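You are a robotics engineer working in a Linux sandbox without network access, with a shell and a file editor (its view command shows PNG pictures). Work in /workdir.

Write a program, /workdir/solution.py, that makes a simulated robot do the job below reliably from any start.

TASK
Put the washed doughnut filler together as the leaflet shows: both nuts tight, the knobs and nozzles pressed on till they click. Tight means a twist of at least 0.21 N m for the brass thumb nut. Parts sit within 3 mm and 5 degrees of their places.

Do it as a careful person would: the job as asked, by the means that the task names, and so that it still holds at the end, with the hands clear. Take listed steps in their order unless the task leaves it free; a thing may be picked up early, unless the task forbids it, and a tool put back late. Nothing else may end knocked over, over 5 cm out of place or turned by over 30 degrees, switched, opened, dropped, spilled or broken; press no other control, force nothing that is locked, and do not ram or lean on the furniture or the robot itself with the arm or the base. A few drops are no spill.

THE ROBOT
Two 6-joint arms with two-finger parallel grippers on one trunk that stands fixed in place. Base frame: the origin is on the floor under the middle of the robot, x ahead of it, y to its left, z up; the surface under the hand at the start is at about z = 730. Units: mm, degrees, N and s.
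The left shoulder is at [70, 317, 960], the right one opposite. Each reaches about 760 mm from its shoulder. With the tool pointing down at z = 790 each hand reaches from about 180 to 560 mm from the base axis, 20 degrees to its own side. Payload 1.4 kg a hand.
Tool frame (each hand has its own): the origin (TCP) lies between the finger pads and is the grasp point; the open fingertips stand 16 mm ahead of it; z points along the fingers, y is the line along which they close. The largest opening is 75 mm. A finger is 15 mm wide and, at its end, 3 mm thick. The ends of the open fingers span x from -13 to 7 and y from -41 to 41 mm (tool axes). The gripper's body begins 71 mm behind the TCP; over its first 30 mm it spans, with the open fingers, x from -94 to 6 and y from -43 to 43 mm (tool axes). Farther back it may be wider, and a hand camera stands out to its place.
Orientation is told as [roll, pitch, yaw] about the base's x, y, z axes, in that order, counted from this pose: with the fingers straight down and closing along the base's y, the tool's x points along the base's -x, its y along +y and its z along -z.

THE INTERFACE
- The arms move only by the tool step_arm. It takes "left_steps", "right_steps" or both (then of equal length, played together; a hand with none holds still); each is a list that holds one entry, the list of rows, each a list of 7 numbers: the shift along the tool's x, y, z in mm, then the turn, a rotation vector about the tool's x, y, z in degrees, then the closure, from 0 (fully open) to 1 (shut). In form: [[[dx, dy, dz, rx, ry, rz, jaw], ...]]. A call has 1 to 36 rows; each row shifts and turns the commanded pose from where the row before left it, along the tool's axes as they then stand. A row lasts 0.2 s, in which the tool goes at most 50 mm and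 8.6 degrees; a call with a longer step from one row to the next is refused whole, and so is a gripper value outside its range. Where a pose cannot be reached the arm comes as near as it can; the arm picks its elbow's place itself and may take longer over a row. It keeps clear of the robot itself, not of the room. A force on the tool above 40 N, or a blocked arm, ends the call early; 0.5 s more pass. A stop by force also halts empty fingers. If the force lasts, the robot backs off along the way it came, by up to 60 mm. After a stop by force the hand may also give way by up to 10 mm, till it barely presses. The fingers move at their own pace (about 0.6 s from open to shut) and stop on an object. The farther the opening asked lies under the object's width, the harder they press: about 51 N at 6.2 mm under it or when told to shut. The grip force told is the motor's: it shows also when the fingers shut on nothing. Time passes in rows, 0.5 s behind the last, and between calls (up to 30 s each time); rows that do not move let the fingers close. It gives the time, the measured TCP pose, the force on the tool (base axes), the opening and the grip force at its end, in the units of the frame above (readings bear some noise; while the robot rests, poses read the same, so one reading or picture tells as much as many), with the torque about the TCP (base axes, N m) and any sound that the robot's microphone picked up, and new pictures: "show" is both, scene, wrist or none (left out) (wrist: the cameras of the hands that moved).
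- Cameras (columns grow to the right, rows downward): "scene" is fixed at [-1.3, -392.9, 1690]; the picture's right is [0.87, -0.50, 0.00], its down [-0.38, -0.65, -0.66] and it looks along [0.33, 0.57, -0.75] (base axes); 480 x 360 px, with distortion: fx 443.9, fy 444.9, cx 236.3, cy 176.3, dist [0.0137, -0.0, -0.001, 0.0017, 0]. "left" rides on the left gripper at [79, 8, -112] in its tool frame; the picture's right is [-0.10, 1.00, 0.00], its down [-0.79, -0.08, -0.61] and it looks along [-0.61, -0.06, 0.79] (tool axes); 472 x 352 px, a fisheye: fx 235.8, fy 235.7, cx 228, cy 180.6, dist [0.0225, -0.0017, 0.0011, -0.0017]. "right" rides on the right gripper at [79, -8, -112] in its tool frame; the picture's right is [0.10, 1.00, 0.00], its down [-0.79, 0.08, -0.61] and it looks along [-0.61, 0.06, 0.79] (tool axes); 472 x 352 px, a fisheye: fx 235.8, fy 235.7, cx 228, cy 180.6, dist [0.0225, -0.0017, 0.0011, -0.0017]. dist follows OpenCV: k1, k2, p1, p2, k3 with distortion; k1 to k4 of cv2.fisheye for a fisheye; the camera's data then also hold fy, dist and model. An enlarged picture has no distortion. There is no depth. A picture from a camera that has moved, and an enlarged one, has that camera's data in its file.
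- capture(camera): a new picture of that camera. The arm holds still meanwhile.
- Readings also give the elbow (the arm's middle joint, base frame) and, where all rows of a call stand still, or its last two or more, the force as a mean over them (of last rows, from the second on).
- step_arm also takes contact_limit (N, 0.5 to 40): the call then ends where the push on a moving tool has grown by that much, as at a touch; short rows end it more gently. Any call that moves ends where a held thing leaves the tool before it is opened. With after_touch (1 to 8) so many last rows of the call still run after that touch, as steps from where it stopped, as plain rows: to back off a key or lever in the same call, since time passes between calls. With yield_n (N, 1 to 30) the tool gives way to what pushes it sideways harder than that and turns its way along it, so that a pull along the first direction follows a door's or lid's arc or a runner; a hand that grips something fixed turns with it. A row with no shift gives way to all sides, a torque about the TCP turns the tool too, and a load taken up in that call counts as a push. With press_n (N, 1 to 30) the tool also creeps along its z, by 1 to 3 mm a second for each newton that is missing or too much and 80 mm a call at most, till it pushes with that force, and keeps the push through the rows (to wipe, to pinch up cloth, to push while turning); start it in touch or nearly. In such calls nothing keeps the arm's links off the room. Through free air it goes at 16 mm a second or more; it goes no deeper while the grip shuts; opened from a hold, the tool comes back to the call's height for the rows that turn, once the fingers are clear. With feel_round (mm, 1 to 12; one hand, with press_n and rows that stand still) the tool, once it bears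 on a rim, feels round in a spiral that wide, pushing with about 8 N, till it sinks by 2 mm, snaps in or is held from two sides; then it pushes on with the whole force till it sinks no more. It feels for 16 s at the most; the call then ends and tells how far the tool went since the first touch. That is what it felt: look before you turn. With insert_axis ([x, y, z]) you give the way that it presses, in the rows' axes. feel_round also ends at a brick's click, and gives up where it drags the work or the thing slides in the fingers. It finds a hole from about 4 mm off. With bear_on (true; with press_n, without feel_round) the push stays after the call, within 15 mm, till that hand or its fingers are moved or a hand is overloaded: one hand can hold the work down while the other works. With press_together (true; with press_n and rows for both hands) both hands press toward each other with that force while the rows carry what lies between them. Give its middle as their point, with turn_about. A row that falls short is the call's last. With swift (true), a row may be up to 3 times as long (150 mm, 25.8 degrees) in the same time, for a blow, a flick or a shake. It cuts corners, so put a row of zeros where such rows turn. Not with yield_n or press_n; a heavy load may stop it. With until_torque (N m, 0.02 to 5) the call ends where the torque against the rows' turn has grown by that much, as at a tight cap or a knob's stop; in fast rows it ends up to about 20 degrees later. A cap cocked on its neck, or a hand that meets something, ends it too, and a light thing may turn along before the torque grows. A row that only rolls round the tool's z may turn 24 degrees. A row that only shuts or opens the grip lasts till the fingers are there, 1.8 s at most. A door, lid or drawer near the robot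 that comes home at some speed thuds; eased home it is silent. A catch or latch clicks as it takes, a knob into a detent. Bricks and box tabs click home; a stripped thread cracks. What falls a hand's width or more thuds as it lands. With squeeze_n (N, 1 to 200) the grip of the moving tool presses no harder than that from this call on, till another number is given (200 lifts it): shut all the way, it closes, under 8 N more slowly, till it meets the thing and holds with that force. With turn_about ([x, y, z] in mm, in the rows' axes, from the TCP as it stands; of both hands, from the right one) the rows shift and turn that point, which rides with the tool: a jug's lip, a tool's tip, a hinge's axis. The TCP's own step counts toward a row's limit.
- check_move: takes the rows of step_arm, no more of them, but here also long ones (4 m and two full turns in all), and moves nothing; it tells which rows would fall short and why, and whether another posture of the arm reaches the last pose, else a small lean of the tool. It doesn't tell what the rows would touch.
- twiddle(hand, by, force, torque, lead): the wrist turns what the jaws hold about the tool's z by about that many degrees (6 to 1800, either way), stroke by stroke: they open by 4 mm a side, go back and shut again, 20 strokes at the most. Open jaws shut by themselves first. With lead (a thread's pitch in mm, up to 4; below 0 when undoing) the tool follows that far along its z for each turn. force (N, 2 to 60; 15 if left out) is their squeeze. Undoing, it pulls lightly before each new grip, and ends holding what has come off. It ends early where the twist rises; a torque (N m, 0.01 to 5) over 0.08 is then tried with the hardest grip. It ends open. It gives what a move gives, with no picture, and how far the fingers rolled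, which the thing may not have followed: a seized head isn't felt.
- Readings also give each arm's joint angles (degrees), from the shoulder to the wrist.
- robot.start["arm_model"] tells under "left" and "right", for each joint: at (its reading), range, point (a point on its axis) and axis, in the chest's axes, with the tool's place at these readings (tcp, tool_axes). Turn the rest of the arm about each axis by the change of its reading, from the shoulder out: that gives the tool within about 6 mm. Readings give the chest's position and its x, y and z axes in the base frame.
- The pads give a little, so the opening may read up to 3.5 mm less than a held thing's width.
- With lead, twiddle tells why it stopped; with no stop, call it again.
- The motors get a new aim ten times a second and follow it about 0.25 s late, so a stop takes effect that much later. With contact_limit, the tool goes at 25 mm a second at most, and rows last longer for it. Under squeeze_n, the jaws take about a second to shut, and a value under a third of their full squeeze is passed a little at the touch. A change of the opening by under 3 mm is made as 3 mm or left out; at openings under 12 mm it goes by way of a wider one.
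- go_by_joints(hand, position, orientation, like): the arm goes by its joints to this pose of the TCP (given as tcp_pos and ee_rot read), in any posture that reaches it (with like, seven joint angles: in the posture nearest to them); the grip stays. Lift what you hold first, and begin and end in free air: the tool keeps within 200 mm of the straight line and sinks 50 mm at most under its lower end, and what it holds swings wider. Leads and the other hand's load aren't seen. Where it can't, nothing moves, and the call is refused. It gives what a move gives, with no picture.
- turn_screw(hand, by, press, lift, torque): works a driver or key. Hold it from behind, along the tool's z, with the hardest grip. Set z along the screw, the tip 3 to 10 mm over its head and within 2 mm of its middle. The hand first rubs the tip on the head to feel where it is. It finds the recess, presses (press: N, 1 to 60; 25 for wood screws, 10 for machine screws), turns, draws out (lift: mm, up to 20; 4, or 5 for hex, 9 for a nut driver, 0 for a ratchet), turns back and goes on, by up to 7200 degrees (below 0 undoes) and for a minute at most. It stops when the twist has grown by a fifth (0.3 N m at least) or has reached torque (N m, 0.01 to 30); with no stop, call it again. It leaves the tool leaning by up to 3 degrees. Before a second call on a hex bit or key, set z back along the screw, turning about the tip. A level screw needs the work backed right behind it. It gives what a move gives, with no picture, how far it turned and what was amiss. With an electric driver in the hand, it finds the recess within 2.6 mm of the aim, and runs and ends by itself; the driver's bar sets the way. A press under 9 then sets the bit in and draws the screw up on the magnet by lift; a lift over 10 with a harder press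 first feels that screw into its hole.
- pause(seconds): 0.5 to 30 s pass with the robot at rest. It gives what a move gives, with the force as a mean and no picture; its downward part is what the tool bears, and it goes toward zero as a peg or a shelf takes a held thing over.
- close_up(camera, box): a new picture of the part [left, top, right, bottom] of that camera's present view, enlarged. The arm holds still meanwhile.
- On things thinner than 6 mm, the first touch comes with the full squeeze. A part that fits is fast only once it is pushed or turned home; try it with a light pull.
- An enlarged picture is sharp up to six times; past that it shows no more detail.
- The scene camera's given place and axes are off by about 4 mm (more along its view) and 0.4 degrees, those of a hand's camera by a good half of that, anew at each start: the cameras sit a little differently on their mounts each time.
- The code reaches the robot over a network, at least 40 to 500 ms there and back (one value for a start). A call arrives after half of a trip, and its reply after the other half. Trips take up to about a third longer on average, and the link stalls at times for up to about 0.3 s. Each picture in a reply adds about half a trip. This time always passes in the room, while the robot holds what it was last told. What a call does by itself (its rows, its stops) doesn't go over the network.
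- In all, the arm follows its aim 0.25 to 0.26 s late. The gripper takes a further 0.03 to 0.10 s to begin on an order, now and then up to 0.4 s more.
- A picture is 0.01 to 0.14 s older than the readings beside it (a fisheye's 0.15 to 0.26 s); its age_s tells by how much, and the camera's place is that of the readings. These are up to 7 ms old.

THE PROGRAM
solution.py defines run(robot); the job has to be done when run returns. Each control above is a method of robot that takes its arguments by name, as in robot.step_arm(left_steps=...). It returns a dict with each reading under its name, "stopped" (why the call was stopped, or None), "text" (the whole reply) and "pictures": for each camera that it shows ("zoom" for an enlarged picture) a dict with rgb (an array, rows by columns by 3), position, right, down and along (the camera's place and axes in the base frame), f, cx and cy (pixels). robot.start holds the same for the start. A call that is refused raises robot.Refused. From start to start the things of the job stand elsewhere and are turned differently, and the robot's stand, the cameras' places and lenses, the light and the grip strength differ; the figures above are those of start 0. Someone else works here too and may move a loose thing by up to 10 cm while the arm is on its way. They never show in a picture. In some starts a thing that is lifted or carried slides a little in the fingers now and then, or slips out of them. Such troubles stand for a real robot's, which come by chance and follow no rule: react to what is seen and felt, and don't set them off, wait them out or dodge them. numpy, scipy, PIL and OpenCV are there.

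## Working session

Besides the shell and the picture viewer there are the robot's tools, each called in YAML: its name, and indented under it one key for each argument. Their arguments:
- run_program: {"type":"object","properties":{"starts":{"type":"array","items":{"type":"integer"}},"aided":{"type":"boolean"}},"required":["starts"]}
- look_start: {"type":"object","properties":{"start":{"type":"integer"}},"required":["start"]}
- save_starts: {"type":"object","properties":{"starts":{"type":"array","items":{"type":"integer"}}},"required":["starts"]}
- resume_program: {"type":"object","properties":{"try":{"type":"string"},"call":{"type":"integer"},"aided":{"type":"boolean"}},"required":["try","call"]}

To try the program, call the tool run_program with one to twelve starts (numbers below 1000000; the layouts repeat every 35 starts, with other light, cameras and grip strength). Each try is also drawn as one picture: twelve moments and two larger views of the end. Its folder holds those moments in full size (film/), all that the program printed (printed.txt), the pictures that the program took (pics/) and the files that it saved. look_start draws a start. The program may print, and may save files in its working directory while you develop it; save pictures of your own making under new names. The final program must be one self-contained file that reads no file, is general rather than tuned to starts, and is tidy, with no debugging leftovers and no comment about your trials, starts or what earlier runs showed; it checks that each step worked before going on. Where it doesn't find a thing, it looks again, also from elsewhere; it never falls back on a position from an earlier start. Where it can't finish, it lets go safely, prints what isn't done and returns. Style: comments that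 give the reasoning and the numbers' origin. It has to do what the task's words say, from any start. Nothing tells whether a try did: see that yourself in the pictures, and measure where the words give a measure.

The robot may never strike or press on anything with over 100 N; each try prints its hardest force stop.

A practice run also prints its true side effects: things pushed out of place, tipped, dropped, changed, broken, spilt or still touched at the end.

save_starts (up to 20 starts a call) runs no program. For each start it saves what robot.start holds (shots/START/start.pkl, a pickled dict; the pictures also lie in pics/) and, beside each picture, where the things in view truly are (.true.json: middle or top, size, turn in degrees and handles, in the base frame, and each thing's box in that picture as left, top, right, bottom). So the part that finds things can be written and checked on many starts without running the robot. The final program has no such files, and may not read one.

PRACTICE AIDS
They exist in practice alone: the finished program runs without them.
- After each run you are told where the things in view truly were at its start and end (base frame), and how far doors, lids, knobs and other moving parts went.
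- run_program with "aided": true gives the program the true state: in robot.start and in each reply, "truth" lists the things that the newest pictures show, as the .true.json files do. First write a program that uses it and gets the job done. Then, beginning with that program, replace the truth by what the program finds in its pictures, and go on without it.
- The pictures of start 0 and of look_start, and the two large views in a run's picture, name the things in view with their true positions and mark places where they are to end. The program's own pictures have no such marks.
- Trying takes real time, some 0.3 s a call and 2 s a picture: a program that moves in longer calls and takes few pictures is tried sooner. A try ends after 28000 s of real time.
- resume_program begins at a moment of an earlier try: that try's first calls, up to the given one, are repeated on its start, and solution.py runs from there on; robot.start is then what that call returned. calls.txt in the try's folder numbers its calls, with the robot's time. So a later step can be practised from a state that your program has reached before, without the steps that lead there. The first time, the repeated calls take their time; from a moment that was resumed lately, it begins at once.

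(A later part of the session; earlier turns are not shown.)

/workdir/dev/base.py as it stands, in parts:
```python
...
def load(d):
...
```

run_program:
  starts: [73,43,80,48,53,15,19,74,40,41,42,44]

```text
start 73: the program ran to its end; ended at 1729 s after 938 calls; force stops 0; side effects: none; picture: runs/040_start73/film.png
truly, at the start (base frame, mm): red valve ball middle [385.0, 658.0, 739.0], turned -14.0 degrees; steel barrel middle [282.0, 601.0, 760.0], turned 58.0 degrees; white piston middle [578.0, 582.0, 796.0], turned -87.0 degrees; steel barrel middle [413.0, 385.0, 760.0], turned -10.0 degrees; white piston middle [581.0, 528.0, 796.0], turned -87.0 degrees; red valve ball middle [289.0, 347.0, 739.0], turned 117.0 degrees; steel barrel middle [544.0, 683.0, 760.0], turned -29.0 degrees; white piston middle [584.0, 473.0, 796.0], turned -87.0 degrees; grey clamp plate middle [422.0, -72.0, 760.0], turned -5.0 degrees; red press bar middle [416.0, -140.0, 760.0], turned -5.0 degrees; black knob middle [413.0, 573.0, 763.0], turned -87.0 degrees; white nozzle middle [334.0, 9.0, 750.0], turned -95.0 degrees; black knob middle [416.0, 518.0, 762.0], turned -87.0 degrees; white nozzle middle [339.0, 64.0, 750.0], turned -95.0 degrees; black knob middle [419.0, 463.0, 762.0], turned -87.0 degrees; white nozzle middle [473.0, 53.0, 750.0], turned -95.0 degrees
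truly, at the end (base frame, mm): steel barrel middle [474.0, 274.0, 827.0], turned 73.0 degrees; white piston middle [474.0, 274.0, 860.0], turned 63.0 degrees; steel barrel middle [474.0, 330.0, 827.0], turned -41.0 degrees; white piston middle [474.0, 330.0, 860.0], turned 161.0 degrees; steel barrel middle [476.0, 220.0, 827.0], turned -105.0 degrees; white piston middle [476.0, 220.0, 861.0], turned -136.0 degrees; grey clamp plate middle [475.0, 274.0, 859.0], turned -90.0 degrees; red press bar middle [475.0, 275.0, 902.0], turned -89.0 degrees; black knob middle [474.0, 274.0, 921.0], turned -30.0 degrees; white nozzle middle [403.0, 220.0, 781.0], turned -89.0 degrees; black knob middle [474.0, 330.0, 921.0], turned -30.0 degrees; white nozzle middle [403.0, 330.0, 780.0], turned -89.0 degrees; black knob middle [476.0, 220.0, 921.0], turned -135.0 degrees; white nozzle middle [403.0, 275.0, 780.0], turned -90.0 degrees; brass thumb nut middle [475.0, 377.0, 873.0], turned -160.0 degrees; brass thumb nut middle [475.0, 173.0, 873.0], turned 30.0 degrees
all done

start 43: the program ran to its end; ended at 533 s after 310 calls; force stops 0; side effects: none; picture: runs/040_start43/film.png
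truly, at the start (base frame, mm): red valve ball middle [351.0, 617.0, 739.0], turned 5.0 degrees; steel barrel middle [176.0, 563.0, 760.0], turned 98.0 degrees; white piston middle [470.0, 535.0, 796.0], turned -90.0 degrees; red valve ball middle [219.0, 338.0, 739.0], turned 30.0 degrees; steel barrel middle [536.0, 360.0, 760.0], turned -101.0 degrees; white piston middle [470.0, 480.0, 796.0], turned -90.0 degrees; red valve ball middle [181.0, 515.0, 739.0], turned 127.0 degrees; steel barrel middle [287.0, 239.0, 760.0], turned 30.0 degrees; white piston middle [470.0, 425.0, 796.0], turned -90.0 degrees; grey clamp plate middle [341.0, -108.0, 760.0], turned -1.0 degrees; red press bar middle [340.0, -176.0, 760.0], turned -1.0 degrees; black knob middle [305.0, 535.0, 763.0], turned -90.0 degrees; white nozzle middle [249.0, -33.0, 750.0], turned -91.0 degrees; black knob middle [305.0, 480.0, 762.0], turned -90.0 degrees; white nozzle middle [249.0, 22.0, 750.0], turned -91.0 degrees; black knob middle [305.0, 425.0, 762.0], turned -90.0 degrees
truly, at the end (base frame, mm): steel barrel middle [375.0, 226.0, 827.0], turned 98.0 degrees; white piston middle [470.0, 535.0, 796.0], turned -90.0 degrees; steel barrel middle [376.0, 170.0, 827.0], turned -40.0 degrees; white piston middle [470.0, 480.0, 796.0], turned -90.0 degrees; steel barrel middle [375.0, 280.0, 827.0], turned 26.0 degrees; white piston middle [470.0, 425.0, 796.0], turned -90.0 degrees; grey clamp plate middle [375.0, 225.0, 859.0], turned 90.0 degrees; red press bar middle [340.0, -176.0, 760.0], turned -1.0 degrees; black knob middle [305.0, 535.0, 763.0], turned -90.0 degrees; white nozzle middle [249.0, -33.0, 750.0], turned -91.0 degrees; black knob middle [305.0, 480.0, 762.0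], turned -90.0 degrees; white nozzle middle [249.0, 22.0, 750.0], turned -91.0 degrees; black knob middle [305.0, 425.0, 762.0], turned -90.0 degrees; white nozzle middle [384.0, 20.0, 750.0], turned -91.0 degrees; brass thumb nut middle [438.0, 110.0, 746.0], turned 131.0 degrees; brass thumb nut middle [375.0, 327.0, 880.0], turned -148.0 degrees
y
    return self.follow([*corners[best], ends[1]], (28 if self.load else 38) / (1 + (costs[best] > 2 * length + 30)))
           ~~~~~~~~~~~^^^^^^^^^^^^^^^^^^^^^^^^^^^^^^^^^^^^^^^^^^^^^^^^^^^^^^^^^^^^^^^^^^^^^^^^^^^^^^^^^^^^^^^^^^^^^^
  File "/workdir/src/f_arm.py", line 262, in follow
    raise Mishap("the arm did not get where it was sent")
harness.Mishap: the arm did not get where it was sent

start 80: the program ran to its end; ended at 1604 s after 940 calls; force stops 0; side effects: none; picture: runs/040_start80/film.png
truly, at the start (base frame, mm): red valve ball middle [358.0, 683.0, 739.0], turned -47.0 degrees; steel barrel middle [424.0, 411.0, 766.0], turned 70.0 degrees; white piston middle [425.0, 566.0, 796.0], turned -94.0 degrees; red valve ball middle [259.0, 257.0, 739.0], turned -178.0 degrees; steel barrel middle [483.0, 443.0, 760.0], turned -24.0 degrees; white piston middle [422.0, 511.0, 796.0], turned -94.0 degrees; red valve ball middle [557.0, 521.0, 739.0], turned 160.0 degrees; steel barrel middle [270.0, 168.0, 760.0], turned 123.0 degrees; white piston middle [418.0, 456.0, 796.0], turned -94.0 degrees; grey clamp plate middle [323.0, -38.0, 760.0], turned -5.0 degrees; red press bar middle [317.0, -106.0, 760.0], turned -5.0 degrees; black knob middle [261.0, 577.0, 763.0], turned -94.0 degrees; white nozzle middle [236.0, 44.0, 750.0], turned -95.0 degrees; black knob middle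 [257.0, 522.0, 762.0], turned -94.0 degrees; white nozzle middle [241.0, 99.0, 750.0], turned -95.0 degrees; black knob middle [253.0, 467.0, 762.0], turned -94.0 degrees
truly, at the end (base frame, mm): steel barrel middle [374.0, 220.0, 827.0], turned 28.0 degrees; white piston middle [374.0, 275.0, 860.0], turned 43.0 degrees; steel barrel middle [375.0, 329.0, 827.0], turned -24.0 degrees; white piston middle [374.0, 220.0, 861.0], turned 90.0 degrees; steel barrel middle [374.0, 275.0, 827.0], turned -164.0 degrees; white piston middle [375.0, 330.0, 860.0], turned -179.0 degrees; grey clamp plate middle [375.0, 275.0, 859.0], turned 90.0 degrees; red press bar middle [374.0, 275.0, 902.0], turned -91.0 degrees; black knob middle [374.0, 220.0, 921.0], turned -30.0 degrees; white nozzle middle [303.0, 330.0, 780.0], turned -90.0 degrees; black knob middle [375.0, 330.0, 921.0], turned 15.0 degrees; white nozzle middle [303.0, 220.0, 781.0], turned -90.0 degrees; black knob middle [374.0, 275.0, 921.0], turned -105.0 degrees; white nozzle middle [303.0, 275.0, 780.0], turned -90.0 degrees; brass thumb nut middle [375.0, 377.0, 873.0], turned -36.0 degrees; brass thumb nut middle [375.0, 173.0, 873.0], turned -88.0 degrees
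all done

start 48: the program ran to its end; ended at 1999 s after 1004 calls; force stops 0; side effects: none; picture: runs/040_start48/film.png
truly, at the start (base frame, mm): red valve ball middle [577.0, 500.0, 739.0], turned -162.0 degrees; steel barrel middle [437.0, 427.0, 760.0], turned -29.0 degrees; white piston middle [520.0, 585.0, 796.0], turned -90.0 degrees; red valve ball middle [258.0, 352.0, 739.0], turned 122.0 degrees; steel barrel middle [516.0, 651.0, 760.0], turned -159.0 degrees; white piston middle [520.0, 530.0, 796.0], turned -90.0 degrees; steel barrel middle [273.0, 415.0, 760.0], turned 79.0 degrees; white piston middle [520.0, 475.0, 796.0], turned -90.0 degrees; grey clamp plate middle [402.0, -13.0, 760.0], turned 0.0 degrees; red press bar middle [402.0, -81.0, 760.0], turned 0.0 degrees; black knob middle [355.0, 585.0, 763.0], turned -90.0 degrees; white nozzle middle [308.0, 61.0, 750.0], turned -90.0 degrees; black knob middle [355.0, 530.0, 762.0], turned -90.0 degrees; white nozzle middle [308.0, 116.0, 750.0], turned -90.0 degrees; black knob middle [355.0, 475.0, 762.0], turned -90.0 degrees; white nozzle middle [443.0, 116.0, 750.0], turned -90.0 degrees
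truly, at the end (base frame, mm): steel barrel middle [426.0, 330.0, 827.0], turned -136.0 degrees; white piston middle [424.0, 221.0, 861.0], turned -31.0 degrees; steel barrel middle [424.0, 220.0, 827.0], turned -159.0 degrees; white piston middle [425.0, 330.0, 860.0], turned 90.0 degrees; steel barrel middle [425.0, 275.0, 827.0], turned 155.0 degrees; white piston middle [424.0, 275.0, 860.0], turned -2.0 degrees; grey clamp plate middle [425.0, 275.0, 859.0], turned 90.0 degrees; red press bar middle [424.0, 275.0, 902.0], turned -91.0 degrees; black knob middle [424.0, 221.0, 921.0], turned -16.0 degrees; white nozzle middle [287.0, 277.0, 739.0], turned -88.0 degrees; black knob middle [424.0, 275.0, 921.0], turned 2.0 degrees; white nozzle middle [353.0, 330.0, 780.0], turned -90.0 degrees; black knob middle [425.0, 330.0, 921.0], turned -1.0 degrees; white nozzle middle [353.0, 275.0, 780.0], turned -90.0 degrees; brass thumb nut middle [425.0, 173.0, 873.0], turned 56.0 degrees; brass thumb nut middle [425.0, 377.0, 873.0], turned -59.0 degrees
~~~~~~~~~^^^^^^^^^^^
  File "/workdir/src/f_arm.py", line 276, in settle
    self.glide(target, 8)
    ~~~~~~~~~~^^^^^^^^^^^
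  File "/workdir/src/f_arm.py", line 271, in glide
    self.follow(joints, pace)
    ~~~~~~~~~~~^^^^^^^^^^^^^^
  File "/workdir/src/f_arm.py", line 262, in follow
    raise Mishap("the arm did not get where it was sent")
harness.Mishap: the arm did not get where it was sent

start 53: the program ran to its end; ended at 1864 s after 908 calls; force stops 0; side effects: none; picture: runs/040_start53/film.png
truly, at the start (base frame, mm): red valve ball middle [222.0, 330.0, 739.0], turned 93.0 degrees; steel barrel middle [388.0, 654.0, 760.0], turned -24.0 degrees; white piston middle [469.0, 559.0, 796.0], turned -89.0 degrees; steel barrel middle [252.0, 615.0, 760.0], turned 56.0 degrees; white piston middle [469.0, 504.0, 796.0], turned -89.0 degrees; red valve ball middle [284.0, 361.0, 739.0], turned -10.0 degrees; steel barrel middle [357.0, 389.0, 760.0], turned 51.0 degrees; white piston middle [470.0, 449.0, 796.0], turned -89.0 degrees; grey clamp plate middle [441.0, -48.0, 760.0], turned 12.0 degrees; red press bar middle [455.0, -114.0, 760.0], turned 12.0 degrees; black knob middle [304.0, 556.0, 763.0], turned -89.0 degrees; white nozzle middle [333.0, 4.0, 750.0], turned -78.0 degrees; black knob middle [304.0, 501.0, 762.0], turned -89.0 degrees; white nozzle middle [321.0, 58.0, 750.0], turned -78.0 degrees; black knob middle [305.0, 446.0, 762.0], turned -89.0 degrees; white nozzle middle [453.0, 87.0, 750.0], turned -78.0 degrees
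truly, at the end (base frame, mm): steel barrel middle [425.0, 330.0, 827.0], turned 150.0 degrees; white piston middle [424.0, 220.0, 861.0], turned -14.0 degrees; steel barrel middle [425.0, 275.0, 827.0], turned 56.0 degrees; white piston middle [424.0, 330.0, 860.0], turned -44.0 degrees; steel barrel middle [425.0, 220.0, 827.0], turned -69.0 degrees; white piston middle [425.0, 275.0, 860.0], turned -153.0 degrees; grey clamp plate middle [425.0, 275.0, 859.0], turned -90.0 degrees; red press bar middle [424.0, 276.0, 902.0], turned -90.0 degrees; black knob middle [424.0, 330.0, 921.0], turned -45.0 degrees; white nozzle middle [353.0, 330.0, 780.0], turned -90.0 degrees; black knob middle [424.0, 220.0, 921.0], turned 120.0 degrees; white nozzle middle [353.0, 220.0, 780.0], turned 90.0 degrees; black knob middle [425.0, 275.0, 921.0], turned -136.0 degrees; white nozzle middle [353.0, 275.0, 780.0], turned -90.0 degrees; brass thumb nut middle [425.0, 377.0, 873.0], turned 123.0 degrees; brass thumb nut middle [425.0, 173.0, 873.0], turned 42.0 degrees
all done

start 15: the program ran to its end; ended at 1407 s after 843 calls; force stops 0; side effects: none; picture: runs/040_start15/film.png
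truly, at the start (base frame, mm): red valve ball middle [292.0, 638.0, 739.0], turned -7.0 degrees; steel barrel middle [237.0, 619.0, 760.0], turned 17.0 degrees; white piston middle [520.0, 585.0, 796.0], turned -90.0 degrees; red valve ball middle [603.0, 408.0, 739.0], turned 38.0 degrees; steel barrel middle [593.0, 335.0, 760.0], turned 71.0 degrees; white piston middle [520.0, 530.0, 796.0], turned -90.0 degrees; red valve ball middle [271.0, 245.0, 739.0], turned -170.0 degrees; steel barrel middle [279.0, 307.0, 760.0], turned -15.0 degrees; white piston middle [520.0, 475.0, 796.0], turned -90.0 degrees; grey clamp plate middle [417.0, -73.0, 760.0], turned 0.0 degrees; red press bar middle [417.0, -141.0, 760.0], turned 0.0 degrees; black knob middle [355.0, 585.0, 763.0], turned -90.0 degrees; white nozzle middle [324.0, 1.0, 750.0], turned -90.0 degrees; black knob middle [355.0, 530.0, 762.0], turned -90.0 degrees; white nozzle middle [324.0, 56.0, 750.0], turned -90.0 degrees; black knob middle [355.0, 475.0, 762.0], turned -90.0 degrees
truly, at the end (base frame, mm): steel barrel middle [424.0, 329.0, 827.0], turned 17.0 degrees; white piston middle [424.0, 220.0, 861.0], turned -30.0 degrees; steel barrel middle [424.0, 220.0, 827.0], turned 146.0 degrees; white piston middle [424.0, 329.0, 860.0], turned -45.0 degrees; steel barrel middle [425.0, 275.0, 827.0], turned 59.0 degrees; white piston middle [424.0, 275.0, 861.0], turned -1.0 degrees; grey clamp plate middle [424.0, 275.0, 859.0], turned 90.0 degrees; red press bar middle [424.0, 275.0, 902.0], turned -90.0 degrees; black knob middle [424.0, 275.0, 921.0], turned 0.0 degrees; white nozzle middle [353.0, 330.0, 780.0], turned -90.0 degrees; black knob middle [424.0, 220.0, 921.0], turned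 -15.0 degrees; white nozzle middle [353.0, 220.0, 780.0], turned -89.0 degrees; black knob middle [424.0, 329.0, 921.0], turned 15.0 degrees; white nozzle middle [353.0, 275.0, 780.0], turned -90.0 degrees; brass thumb nut middle [425.0, 377.0, 873.0], turned -171.0 degrees; brass thumb nut middle [425.0, 173.0, 873.0], turned 105.0 degrees
all done

start 19: the program ran to its end; ended at 1741 s after 832 calls; force stops 0; side effects: none; picture: runs/040_start19/film.png
truly, at the start (base frame, mm): red valve ball middle [331.0, 247.0, 739.0], turned 112.0 degrees; steel barrel middle [411.0, 679.0, 760.0], turned -114.0 degrees; white piston middle [521.0, 582.0, 796.0], turned -91.0 degrees; red valve ball middle [361.0, 329.0, 739.0], turned -23.0 degrees; steel barrel middle [250.0, 563.0, 760.0], turned -97.0 degrees; white piston middle [519.0, 527.0, 796.0], turned -91.0 degrees; steel barrel middle [303.0, 665.0, 760.0], turned 51.0 degrees; white piston middle [518.0, 472.0, 796.0], turned -91.0 degrees; grey clamp plate middle [386.0, -74.0, 760.0], turned 0.0 degrees; red press bar middle [386.0, -142.0, 760.0], turned 0.0 degrees; black knob middle [356.0, 586.0, 763.0], turned -91.0 degrees; white nozzle middle [293.0, 1.0, 750.0], turned -90.0 degrees; black knob middle [354.0, 531.0, 762.0], turned -91.0 degrees; white nozzle middle [294.0, 56.0, 750.0], turned -90.0 degrees; black knob middle [353.0, 476.0, 762.0], turned -91.0 degrees; white nozzle middle [429.0, 55.0, 750.0], turned -90.0 degrees
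truly, at the end (base frame, mm): steel barrel middle [424.0, 220.0, 827.0], turned 172.0 degrees; white piston middle [424.0, 220.0, 861.0], turned -30.0 degrees; steel barrel middle [425.0, 275.0, 827.0], turned -96.0 degrees; white piston middle [425.0, 330.0, 860.0], turned 89.0 degrees; steel barrel middle [424.0, 330.0, 827.0], turned 36.0 degrees; white piston middle [424.0, 275.0, 860.0], turned -120.0 degrees; grey clamp plate middle [424.0, 275.0, 859.0], turned 90.0 degrees; red press bar middle [425.0, 275.0, 902.0], turned -91.0 degrees; black knob middle [424.0, 275.0, 921.0], turned 0.0 degrees; white nozzle middle [353.0, 330.0, 780.0], turned -90.0 degrees; black knob middle [425.0, 330.0, 921.0], turned 60.0 degrees; white nozzle middle [353.0, 220.0, 780.0], turned -90.0 degrees; black knob middle [424.0, 220.0, 921.0], turned -90.0 degrees; white nozzle middle [353.0, 275.0, 780.0], turned -90.0 degrees; brass thumb nut middle [425.0, 377.0, 873.0], turned 137.0 degrees; brass thumb nut middle [425.0, 173.0, 873.0], turned 28.0 degrees
all done

start 74: the program ran to its end; ended at 1884 s after 1043 calls; force stops 0; side effects: none; picture: runs/040_start74/film.png
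truly, at the start (base frame, mm): red valve ball middle [497.0, 622.0, 739.0], turned 110.0 degrees; steel barrel middle [540.0, 481.0, 760.0], turned 145.0 degrees; white piston middle [482.0, 545.0, 796.0], turned -92.0 degrees; red valve ball middle [304.0, 204.0, 739.0], turned 5.0 degrees; steel barrel middle [557.0, 354.0, 760.0], turned 45.0 degrees; white piston middle [481.0, 490.0, 796.0], turned -92.0 degrees; red valve ball middle [324.0, 617.0, 739.0], turned 177.0 degrees; steel barrel middle [232.0, 350.0, 760.0], turned 117.0 degrees; white piston middle [479.0, 435.0, 796.0], turned -92.0 degrees; grey clamp plate middle [372.0, -106.0, 760.0], turned 8.0 degrees; red press bar middle [382.0, -173.0, 760.0], turned 8.0 degrees; black knob middle [317.0, 550.0, 763.0], turned -92.0 degrees; white nozzle middle [269.0, -46.0, 750.0], turned -82.0 degrees; black knob middle [316.0, 495.0, 762.0], turned -92.0 degrees; white nozzle middle [261.0, 8.0, 750.0], turned -82.0 degrees; black knob middle [314.0, 440.0, 762.0], turned -92.0 degrees
truly, at the end (base frame, mm): steel barrel middle [375.0, 225.0, 827.0], turned -158.0 degrees; white piston middle [375.0, 170.0, 861.0], turned -151.0 degrees; steel barrel middle [375.0, 280.0, 827.0], turned 0.0 degrees; white piston middle [375.0, 281.0, 860.0], turned -82.0 degrees; steel barrel middle [375.0, 170.0, 827.0], turned 32.0 degrees; white piston middle [374.0, 225.0, 860.0], turned -61.0 degrees; grey clamp plate middle [374.0, 225.0, 859.0], turned -90.0 degrees; red press bar middle [375.0, 225.0, 902.0], turned -90.0 degrees; black knob middle [375.0, 281.0, 922.0], turned -63.0 degrees; white nozzle middle [283.0, 277.0, 739.0], turned -91.0 degrees; black knob middle [375.0, 170.0, 921.0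], turned -61.0 degrees; white nozzle middle [269.0, -48.0, 750.0], turned -81.0 degrees; black knob middle [374.0, 225.0, 921.0], turned -46.0 degrees; white nozzle middle [303.0, 225.0, 780.0], turned -90.0 degrees; brass thumb nut middle [375.0, 123.0, 873.0], turned -176.0 degrees; brass thumb nut middle [375.0, 327.0, 873.0], turned 122.0 degrees
self.play(np.transpose([np.interp(marks, way, angles) for angles in aims.T]), **options)
    ~~~~~~~~~^^^^^^^^^^^^^^^^^^^^^^^^^^^^^^^^^^^^^^^^^^^^^^^^^^^^^^^^^^^^^^^^^^^^^^^^^^^^^^^
  File "/workdir/src/f_arm.py", line 214, in play
    raise Mishap(stopped)
harness.Mishap: stopped in row 24 (left hand): the arm was blocked (forearm on something outside); the commanded pose is now the measured one

start 40: the program ran to its end; ended at 1449 s after 842 calls; force stops 0; side effects: none; picture: runs/040_start40/film.png
truly, at the start (base frame, mm): red valve ball middle [272.0, 668.0, 739.0], turned -127.0 degrees; steel barrel middle [541.0, 656.0, 760.0], turned 116.0 degrees; white piston middle [520.0, 585.0, 796.0], turned -90.0 degrees; red valve ball middle [252.0, 505.0, 739.0], turned -47.0 degrees; steel barrel middle [383.0, 429.0, 761.0], turned 65.0 degrees; white piston middle [520.0, 530.0, 796.0], turned -90.0 degrees; red valve ball middle [306.0, 320.0, 739.0], turned 94.0 degrees; steel barrel middle [431.0, 663.0, 760.0], turned -139.0 degrees; white piston middle [520.0, 475.0, 796.0], turned -90.0 degrees; grey clamp plate middle [396.0, -67.0, 760.0], turned -5.0 degrees; red press bar middle [390.0, -134.0, 760.0], turned -5.0 degrees; black knob middle [355.0, 585.0, 763.0], turned -90.0 degrees; white nozzle middle [309.0, 15.0, 750.0], turned -95.0 degrees; black knob middle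 [355.0, 530.0, 762.0], turned -90.0 degrees; white nozzle middle [314.0, 70.0, 750.0], turned -95.0 degrees; black knob middle [355.0, 475.0, 762.0], turned -90.0 degrees
truly, at the end (base frame, mm): steel barrel middle [424.0, 220.0, 827.0], turned 56.0 degrees; white piston middle [424.0, 220.0, 861.0], turned -15.0 degrees; steel barrel middle [424.0, 330.0, 827.0], turned -30.0 degrees; white piston middle [424.0, 330.0, 860.0], turned -60.0 degrees; steel barrel middle [424.0, 275.0, 827.0], turned -79.0 degrees; white piston middle [424.0, 275.0, 860.0], turned -120.0 degrees; grey clamp plate middle [424.0, 276.0, 859.0], turned 90.0 degrees; red press bar middle [425.0, 275.0, 902.0], turned -90.0 degrees; black knob middle [424.0, 275.0, 921.0], turned 0.0 degrees; white nozzle middle [353.0, 330.0, 780.0], turned -90.0 degrees; black knob middle [424.0, 220.0, 921.0], turned -90.0 degrees; white nozzle middle [353.0, 220.0, 780.0], turned -89.0 degrees; black knob middle [424.0, 330.0, 921.0], turned -60.0 degrees; white nozzle middle [353.0, 275.0, 780.0], turned -90.0 degrees; brass thumb nut middle [425.0, 173.0, 873.0], turned 33.0 degrees; brass thumb nut middle [425.0, 377.0, 873.0], turned 165.0 degrees
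all done

start 41: the program ran to its end; ended at 1538 s after 875 calls; force stops 0; side effects: none; picture: runs/040_start41/film.png
truly, at the start (base frame, mm): red valve ball middle [307.0, 415.0, 739.0], turned -102.0 degrees; steel barrel middle [260.0, 313.0, 760.0], turned 135.0 degrees; white piston middle [520.0, 585.0, 796.0], turned -90.0 degrees; red valve ball middle [374.0, 347.0, 739.0], turned -147.0 degrees; steel barrel middle [334.0, 253.0, 760.0], turned 120.0 degrees; white piston middle [520.0, 530.0, 796.0], turned -90.0 degrees; red valve ball middle [247.0, 464.0, 739.0], turned -54.0 degrees; steel barrel middle [591.0, 494.0, 760.0], turned -51.0 degrees; white piston middle [520.0, 475.0, 796.0], turned -90.0 degrees; grey clamp plate middle [482.0, -37.0, 760.0], turned 12.0 degrees; red press bar middle [496.0, -103.0, 760.0], turned 12.0 degrees; black knob middle [355.0, 585.0, 763.0], turned -90.0 degrees; white nozzle middle [375.0, 16.0, 750.0], turned -78.0 degrees; black knob middle [355.0, 530.0, 762.0], turned -90.0 degrees; white nozzle middle [364.0, 70.0, 750.0], turned -78.0 degrees; black knob middle [355.0, 475.0, 762.0], turned -90.0 degrees
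truly, at the end (base frame, mm): steel barrel middle [425.0, 330.0, 827.0], turned -151.0 degrees; white piston middle [425.0, 221.0, 861.0], turned -45.0 degrees; steel barrel middle [424.0, 275.0, 827.0], turned -166.0 degrees; white piston middle [424.0, 330.0, 860.0], turned -120.0 degrees; steel barrel middle [424.0, 220.0, 827.0], turned -81.0 degrees; white piston middle [424.0, 275.0, 860.0], turned -30.0 degrees; grey clamp plate middle [424.0, 276.0, 859.0], turned 90.0 degrees; red press bar middle [425.0, 276.0, 902.0], turned -89.0 degrees; black knob middle [424.0, 330.0, 921.0], turned -15.0 degrees; white nozzle middle [353.0, 275.0, 780.0], turned -90.0 degrees; black knob middle [424.0, 275.0, 921.0], turned -60.0 degrees; white nozzle middle [353.0, 330.0, 780.0], turned -90.0 degrees; black knob middle [425.0, 221.0, 921.0], turned -60.0 degrees; white nozzle middle [353.0, 220.0, 780.0], turned -90.0 degrees; brass thumb nut middle [425.0, 377.0, 873.0], turned 130.0 degrees; brass thumb nut middle [425.0, 173.0, 873.0], turned 44.0 degrees
all done

start 42: the program ran to its end; ended at 1568 s after 895 calls; force stops 0; side effects: none; picture: runs/040_start42/film.png
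truly, at the start (base frame, mm): red valve ball middle [360.0, 233.0, 739.0], turned -17.0 degrees; steel barrel middle [347.0, 302.0, 760.0], turned 48.0 degrees; white piston middle [563.0, 505.0, 796.0], turned -104.0 degrees; red valve ball middle [320.0, 211.0, 739.0], turned -47.0 degrees; steel barrel middle [665.0, 452.0, 748.0], turned -105.0 degrees; white piston middle [550.0, 452.0, 796.0], turned -104.0 degrees; red valve ball middle [249.0, 396.0, 739.0], turned 85.0 degrees; steel barrel middle [610.0, 168.0, 760.0], turned 7.0 degrees; white piston middle [537.0, 398.0, 796.0], turned -104.0 degrees; grey clamp plate middle [419.0, -81.0, 760.0], turned -1.0 degrees; red press bar middle [417.0, -149.0, 760.0], turned -1.0 degrees; black knob middle [403.0, 545.0, 763.0], turned -104.0 degrees; white nozzle middle [326.0, -6.0, 750.0], turned -91.0 degrees; black knob middle [390.0, 492.0, 762.0], turned -104.0 degrees; white nozzle middle [327.0, 49.0, 750.0], turned -91.0 degrees; black knob middle [377.0, 439.0, 762.0], turned -104.0 degrees
truly, at the end (base frame, mm): steel barrel middle [424.0, 225.0, 827.0], turned -43.0 degrees; white piston middle [549.0, 452.0, 796.0], turned 120.0 degrees; steel barrel middle [424.0, 280.0, 827.0], turned -31.0 degrees; white piston middle [536.0, 398.0, 796.0], turned 106.0 degrees; steel barrel middle [425.0, 170.0, 827.0], turned 83.0 degrees; white piston middle [424.0, 224.0, 860.0], turned 136.0 degrees; grey clamp plate middle [424.0, 224.0, 859.0], turned -90.0 degrees; red press bar middle [417.0, -149.0, 760.0], turned -1.0 degrees; black knob middle [403.0, 545.0, 763.0], turned -104.0 degrees; white nozzle middle [326.0, -6.0, 750.0], turned -91.0 degrees; black knob middle [390.0, 492.0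, 762.0], turned -104.0 degrees; white nozzle middle [327.0, 49.0, 750.0], turned -91.0 degrees; black knob middle [377.0, 439.0, 762.0], turned -104.0 degrees; white nozzle middle [462.0, 47.0, 750.0], turned -91.0 degrees; brass thumb nut middle [425.0, 327.0, 873.0], turned -119.0 degrees; brass thumb nut middle [425.0, 123.0, 873.0], turned 34.0 degrees
oose(seat.kind), seat, whim)
  File "/workdir/src/k_job.py", line 128, in transfer
    self.put(arm, place)
    ~~~~~~~~^^^^^^^^^^^^
  File "/workdir/src/j_hands.py", line 217, in put
    self.slide(arm, seat)
    ~~~~~~~~~~^^^^^^^^^^^
  File "/workdir/src/j_hands.py", line 175, in slide
    raise Mishap(f"the {seat.kind.name} sticks on its way in")
harness.Mishap: the piston sticks on its way in

start 44: the program ran to its end; ended at 1542 s after 821 calls; force stops 0; side effects: none; picture: runs/040_start44/film.png
truly, at the start (base frame, mm): red valve ball middle [348.0, 436.0, 739.0], turned -8.0 degrees; steel barrel middle [336.0, 306.0, 760.0], turned 28.0 degrees; white piston middle [513.0, 598.0, 796.0], turned -86.0 degrees; red valve ball middle [488.0, 439.0, 739.0], turned 38.0 degrees; steel barrel middle [288.0, 371.0, 760.0], turned 170.0 degrees; white piston middle [516.0, 544.0, 796.0], turned -86.0 degrees; red valve ball middle [284.0, 280.0, 739.0], turned -53.0 degrees; steel barrel middle [612.0, 451.0, 760.0], turned -40.0 degrees; white piston middle [520.0, 489.0, 796.0], turned -86.0 degrees; grey clamp plate middle [465.0, -35.0, 760.0], turned -1.0 degrees; red press bar middle [464.0, -103.0, 760.0], turned -1.0 degrees; black knob middle [348.0, 588.0, 763.0], turned -86.0 degrees; white nozzle middle [373.0, 40.0, 750.0], turned -91.0 degrees; black knob middle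 [352.0, 533.0, 762.0], turned -86.0 degrees; white nozzle middle [374.0, 95.0, 750.0], turned -91.0 degrees; black knob middle [355.0, 478.0, 762.0], turned -86.0 degrees
truly, at the end (base frame, mm): steel barrel middle [424.0, 275.0, 827.0], turned 102.0 degrees; white piston middle [424.0, 220.0, 861.0], turned -106.0 degrees; steel barrel middle [425.0, 330.0, 827.0], turned -115.0 degrees; steel barrel middle [425.0, 220.0, 827.0], turned 3.0 degrees; white piston middle [424.0, 275.0, 860.0], turned -180.0 degrees; grey clamp plate middle [424.0, 275.0, 859.0], turned -90.0 degrees; red press bar middle [424.0, 275.0, 902.0], turned -90.0 degrees; black knob middle [424.0, 220.0, 921.0], turned -90.0 degrees; white nozzle middle [353.0, 275.0, 780.0], turned -90.0 degrees; black knob middle [424.0, 275.0, 921.0], turned -105.0 degrees; white nozzle middle [353.0, 330.0, 780.0], turned -90.0 degrees; white nozzle middle [353.0, 220.0, 780.0], turned -90.0 degrees; brass thumb nut middle [425.0, 377.0, 873.0], turned -15.0 degrees; brass thumb nut middle [425.0, 173.0, 873.0], turned 24.0 degrees; short mould end middle [311.0, -318.0, 775.0], turned 0.0 degrees; copper divider middle [405.0, -310.0, 769.0], turned 0.0 degrees
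all done
```

```bash
cd /workdir; for s in 73 43 80 48 53 15 19 74 40 41 42 44; do echo "== $s"; grep -e MISHAP -e STOP runs/040_start$s/dev.log | awk '{$2="";$3="";$4="";print}' | cut -c1-150; done
```

```text
== 73
229    MISHAP the barrel is not where it was
347    MISHAP the nut is not where it was
== 43
284    MISHAP the arm did not get where it was sent
289    MISHAP the arm did not get where it was sent
294    MISHAP the arm did not get where it was sent
299    MISHAP the arm did not get where it was sent
304    MISHAP the arm did not get where it was sent
309    MISHAP the arm did not get where it was sent
== 80
629    MISHAP the piston does not go in
== 48
716    call step_arm {} STOP stopped in row 27 (left hand): the held thing left the tool; the commanded pose is now the measured one F=[-0.4, -0.4, -0
717    MISHAP the nozzle slipped out of the fingers
802    MISHAP the arm did not get where it was sent
816    MISHAP the arm did not get where it was sent
831    MISHAP the arm did not get where it was sent
846    MISHAP the arm did not get where it was sent
858    MISHAP the arm did not get where it was sent
936    MISHAP the arm did not get where it was sent
948    MISHAP the arm did not get where it was sent
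960    MISHAP the arm did not get where it was sent
973    MISHAP the arm did not get where it was sent
988    MISHAP the arm did not get where it was sent
1003    MISHAP the arm did not get where it was sent
== 53
599    MISHAP the piston sticks on its way in
831    MISHAP the fingers missed the nozzle
842    call step_arm {} STOP stopped in row 8 (left hand): the held thing left the tool; the commanded pose is now the measured one F=[2.0, -1.5, -0.1
843    MISHAP the nozzle slipped out of the fingers
== 15
576    MISHAP the bar is not where it was
== 19
== 74
138    call step_arm {} STOP stopped in row 4 (left hand): the held thing left the tool; the commanded pose is now the measured one F=[0.8, 0.9, -0.6]
139    MISHAP the barrel slipped out of the fingers
186    call step_arm {} STOP stopped in row 8 (left hand): the held thing left the tool; the commanded pose is now the measured one F=[0.2, 0.4, 0.4] 
187    MISHAP the barrel slipped out of the fingers
202    MISHAP the barrel is not where it was
671    MISHAP the bar is not where it was
925    MISHAP the nozzle is not where it was
956    MISHAP the arm did not get where it was sent
958    call step_arm {} STOP stopped in row 22 (left hand): the arm was blocked (forearm on something outside); the commanded pose is now the measured
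959    MISHAP stopped in row 22 (left hand): the arm was blocked (forearm on something outside); the commanded pose is now the measured one
983    call step_arm {} STOP stopped in row 34 (left hand): the arm was blocked (forearm on something outside); the commanded pose is now the measured
984    MISHAP stopped in row 34 (left hand): the arm was blocked (forearm on something outside); the commanded pose is now the measured one
1008    MISHAP the arm did not get where it was sent
1027    call step_arm {} STOP stopped in row 24 (left hand): the arm was blocked (forearm on something outside); the commanded pose is now the measure
1028    MISHAP stopped in row 24 (left hand): the arm was blocked (forearm on something outside); the commanded pose is now the measured one
1029    call step_arm {} STOP stopped in row 31 (left hand): the arm was blocked (forearm on something outside); the commanded pose is now the measure
1030    MISHAP stopped in row 31 (left hand): the arm was blocked (forearm on something outside); the commanded pose is now the measured one
== 40
249    MISHAP the nut is not where it was
== 41
652    MISHAP the bar is not where it was
669    MISHAP a pose is out of reach
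== 42
176    MISHAP the barrel is not where it was
712    MISHAP the piston sticks on its way in
724    MISHAP the piston sticks on its way in
770    MISHAP the piston sticks on its way in
807    MISHAP the piston sticks on its way in
840    MISHAP the piston sticks on its way in
882    MISHAP the piston sticks on its way in
== 44
196    MISHAP the barrel is not where it was
```

```bash
cd /workdir; cat > tmp/calls.py <<'EOF'
import sys,glob,pickle,numpy as np
np.set_printoptions(precision=1,suppress=True,linewidth=200)
d=glob.glob('/workdir/runs/%03d_start%s'%(int(sys.argv[1]),sys.argv[2]))[0]; a,b=int(sys.argv[3]),int(sys.argv[4]); f=open(d+'/log.pkl','rb'); i=0
while i<=b:
    n,k,r=pickle.load(f)
    if i>=a and n not in('capture','close_up'):
        h='right' if 'right_steps' in k or k.get('hand')=='right' else 'left'
        rows=len(k[h+'_steps'][0]) if h+'_steps' in k else 0
        print(i,n,h[0],rows,r[h+'_tcp_pos'],r[h+'_joint angles'],'F',r[h+'_contact_force'],'w',r[h+'_grip_width'],' | '.join(l for l in r['text'].split('\n') if not l.startswith(('time_s','left_','right_','chest','left joints','right joints','force stops')))[:200])
    i+=1
EOF
./lg 40 43 255 290; python tmp/calls.py 40 43 278 290
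```

```text
255 refit plate(352,224,858|z -0.01,0,1.00) [0.47 0.47 0.48 0.45 0.47]
255 placed [-0.38 -0.01 -0.24] 0.96
255 STEP 7 put on a nut
255 plan left False 0.38 nut(509,88,738|z 0.01,0,1.00) (0,0,12|z 0,0,-1.00) (352,326,880|z 0,0,1.00)
259 refit nut(509,87,737|z 0,0,1.00) [0.47 0.47 0.47 0.10 0.15]
259 pick nut(509,87,737|z 0,0,1.00) (509,87,749|z 0,0,-1.00) [ 0.06 -1.35 -0.39 -0.01 -0.22 -0.06] 3.78
264 gripped 26.50 28
268 refit nut(350,326,904|z 0,0,1.00) [0.43 0.43 0.40 0.37 0.27]
270 refit nut(352,327,895|z 0,0,1.00) [0.43 0.43 0.39 0.37 0.27]
270 inhand [-1.26 0.09 0.84 0.02 0.4 -0. ] 9.20
272 tap [0. 0. 0.] [0.64 0.04 9.71] [ 0.03 -1.51 -1.44] [-0.30 0.10 -2.30]
273 slide 2 [ 0.45 -1.96 -1.87] 0.34 [0.80 0.70 5.50]
274 slide 3 [ 0.46 -1.16 -2.23] 0.33 [-0.10 -1.10 4.80]
279 refit nut(352,325,878|z 0,-0.01,1.00) [0.49 0.50 0.50 0.49 0.45]
279 placed [ 0.49 -1.41 -2.02] 0.47
279 STEP 8 put on a nut
279 plan left False 6.84 nut(416,109,745|z 0.32,0.05,0.94) (3,0,16|z -0.34,0,-0.94) (352,122,881|z 0,0,1.00)
284 MISHAP the arm did not get where it was sent
284 plan left False 8.97 nut(416,109,745|z 0.32,0.05,0.94) (3,0,16|z -0.34,0,-0.94) (352,122,881|z 0,0,1.00)
289 MISHAP the arm did not get where it was sent
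289 plan left False 12.04 nut(416,109,745|z 0.32,0.05,0.94) (3,0,16|z -0.34,0,-0.94) (352,122,881|z 0,0,1.00)
280 step_arm l 1 [379.1, 322.2, 936.7] [3.7, 8.7, 0.0, 105.1, 61.0, 90.3, -72.5] F [0.7, 0.6, -0.1] w 42.7 
281 step_arm l 22 [456.1, 70.5, 788.2] [37.4, 68.8, 0.0, 43.9, 78.9, 95.6, -71.4] F [-1.9, 2.1, -0.2] w 42.7 
282 go_by_joints l 0 [457.3, 69.1, 788.3] [37.4, 68.9, 0.0, 43.8, 78.6, 95.7, -71.5] F [-3.9, 2.3, -0.5] w 42.7 
283 step_arm l 5 [460.9, 66.4, 790.6] [37.4, 69.1, 0.0, 42.5, 78.7, 95.6, -71.1] F [1.0, -1.1, -0.9] w 42.7 
284 go_by_joints l 0 [464.0, 65.0, 790.1] [37.3, 69.0, 0.0, 42.6, 77.8, 95.8, -71.1] F [-4.1, 2.7, -0.1] w 42.7 
285 step_arm l 1 [464.1, 65.0, 790.4] [37.3, 69.0, 0.0, 42.6, 77.8, 95.8, -71.1] F [-2.3, 1.8, -0.3] w 42.7 
286 step_arm l 4 [460.9, 65.2, 789.5] [37.4, 69.3, 0.0, 42.2, 78.7, 95.5, -71.2] F [0.2, -0.8, -0.9] w 42.7 
287 go_by_joints l 0 [461.6, 65.9, 788.3] [37.4, 69.2, 0.0, 42.7, 78.1, 95.6, -71.1] F [-6.1, 5.2, 0.6] w 42.7 
288 step_arm l 6 [459.3, 65.1, 788.0] [37.5, 69.4, 0.0, 42.6, 78.6, 95.3, -71.4] F [-1.3, 2.1, -1.7] w 42.7 
289 go_by_joints l 0 [463.4, 63.6, 789.2] [37.4, 69.5, 0.0, 41.8, 78.3, 95.4, -71.3] F [-8.2, 5.9, 0.1] w 42.7 
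290 step_arm l 1 [458.6, 66.2, 785.2] [37.5, 69.6, 0.0, 42.8, 78.4, 95.4, -71.3] F [1.4, -0.5, -0.2] w 35.5 
```

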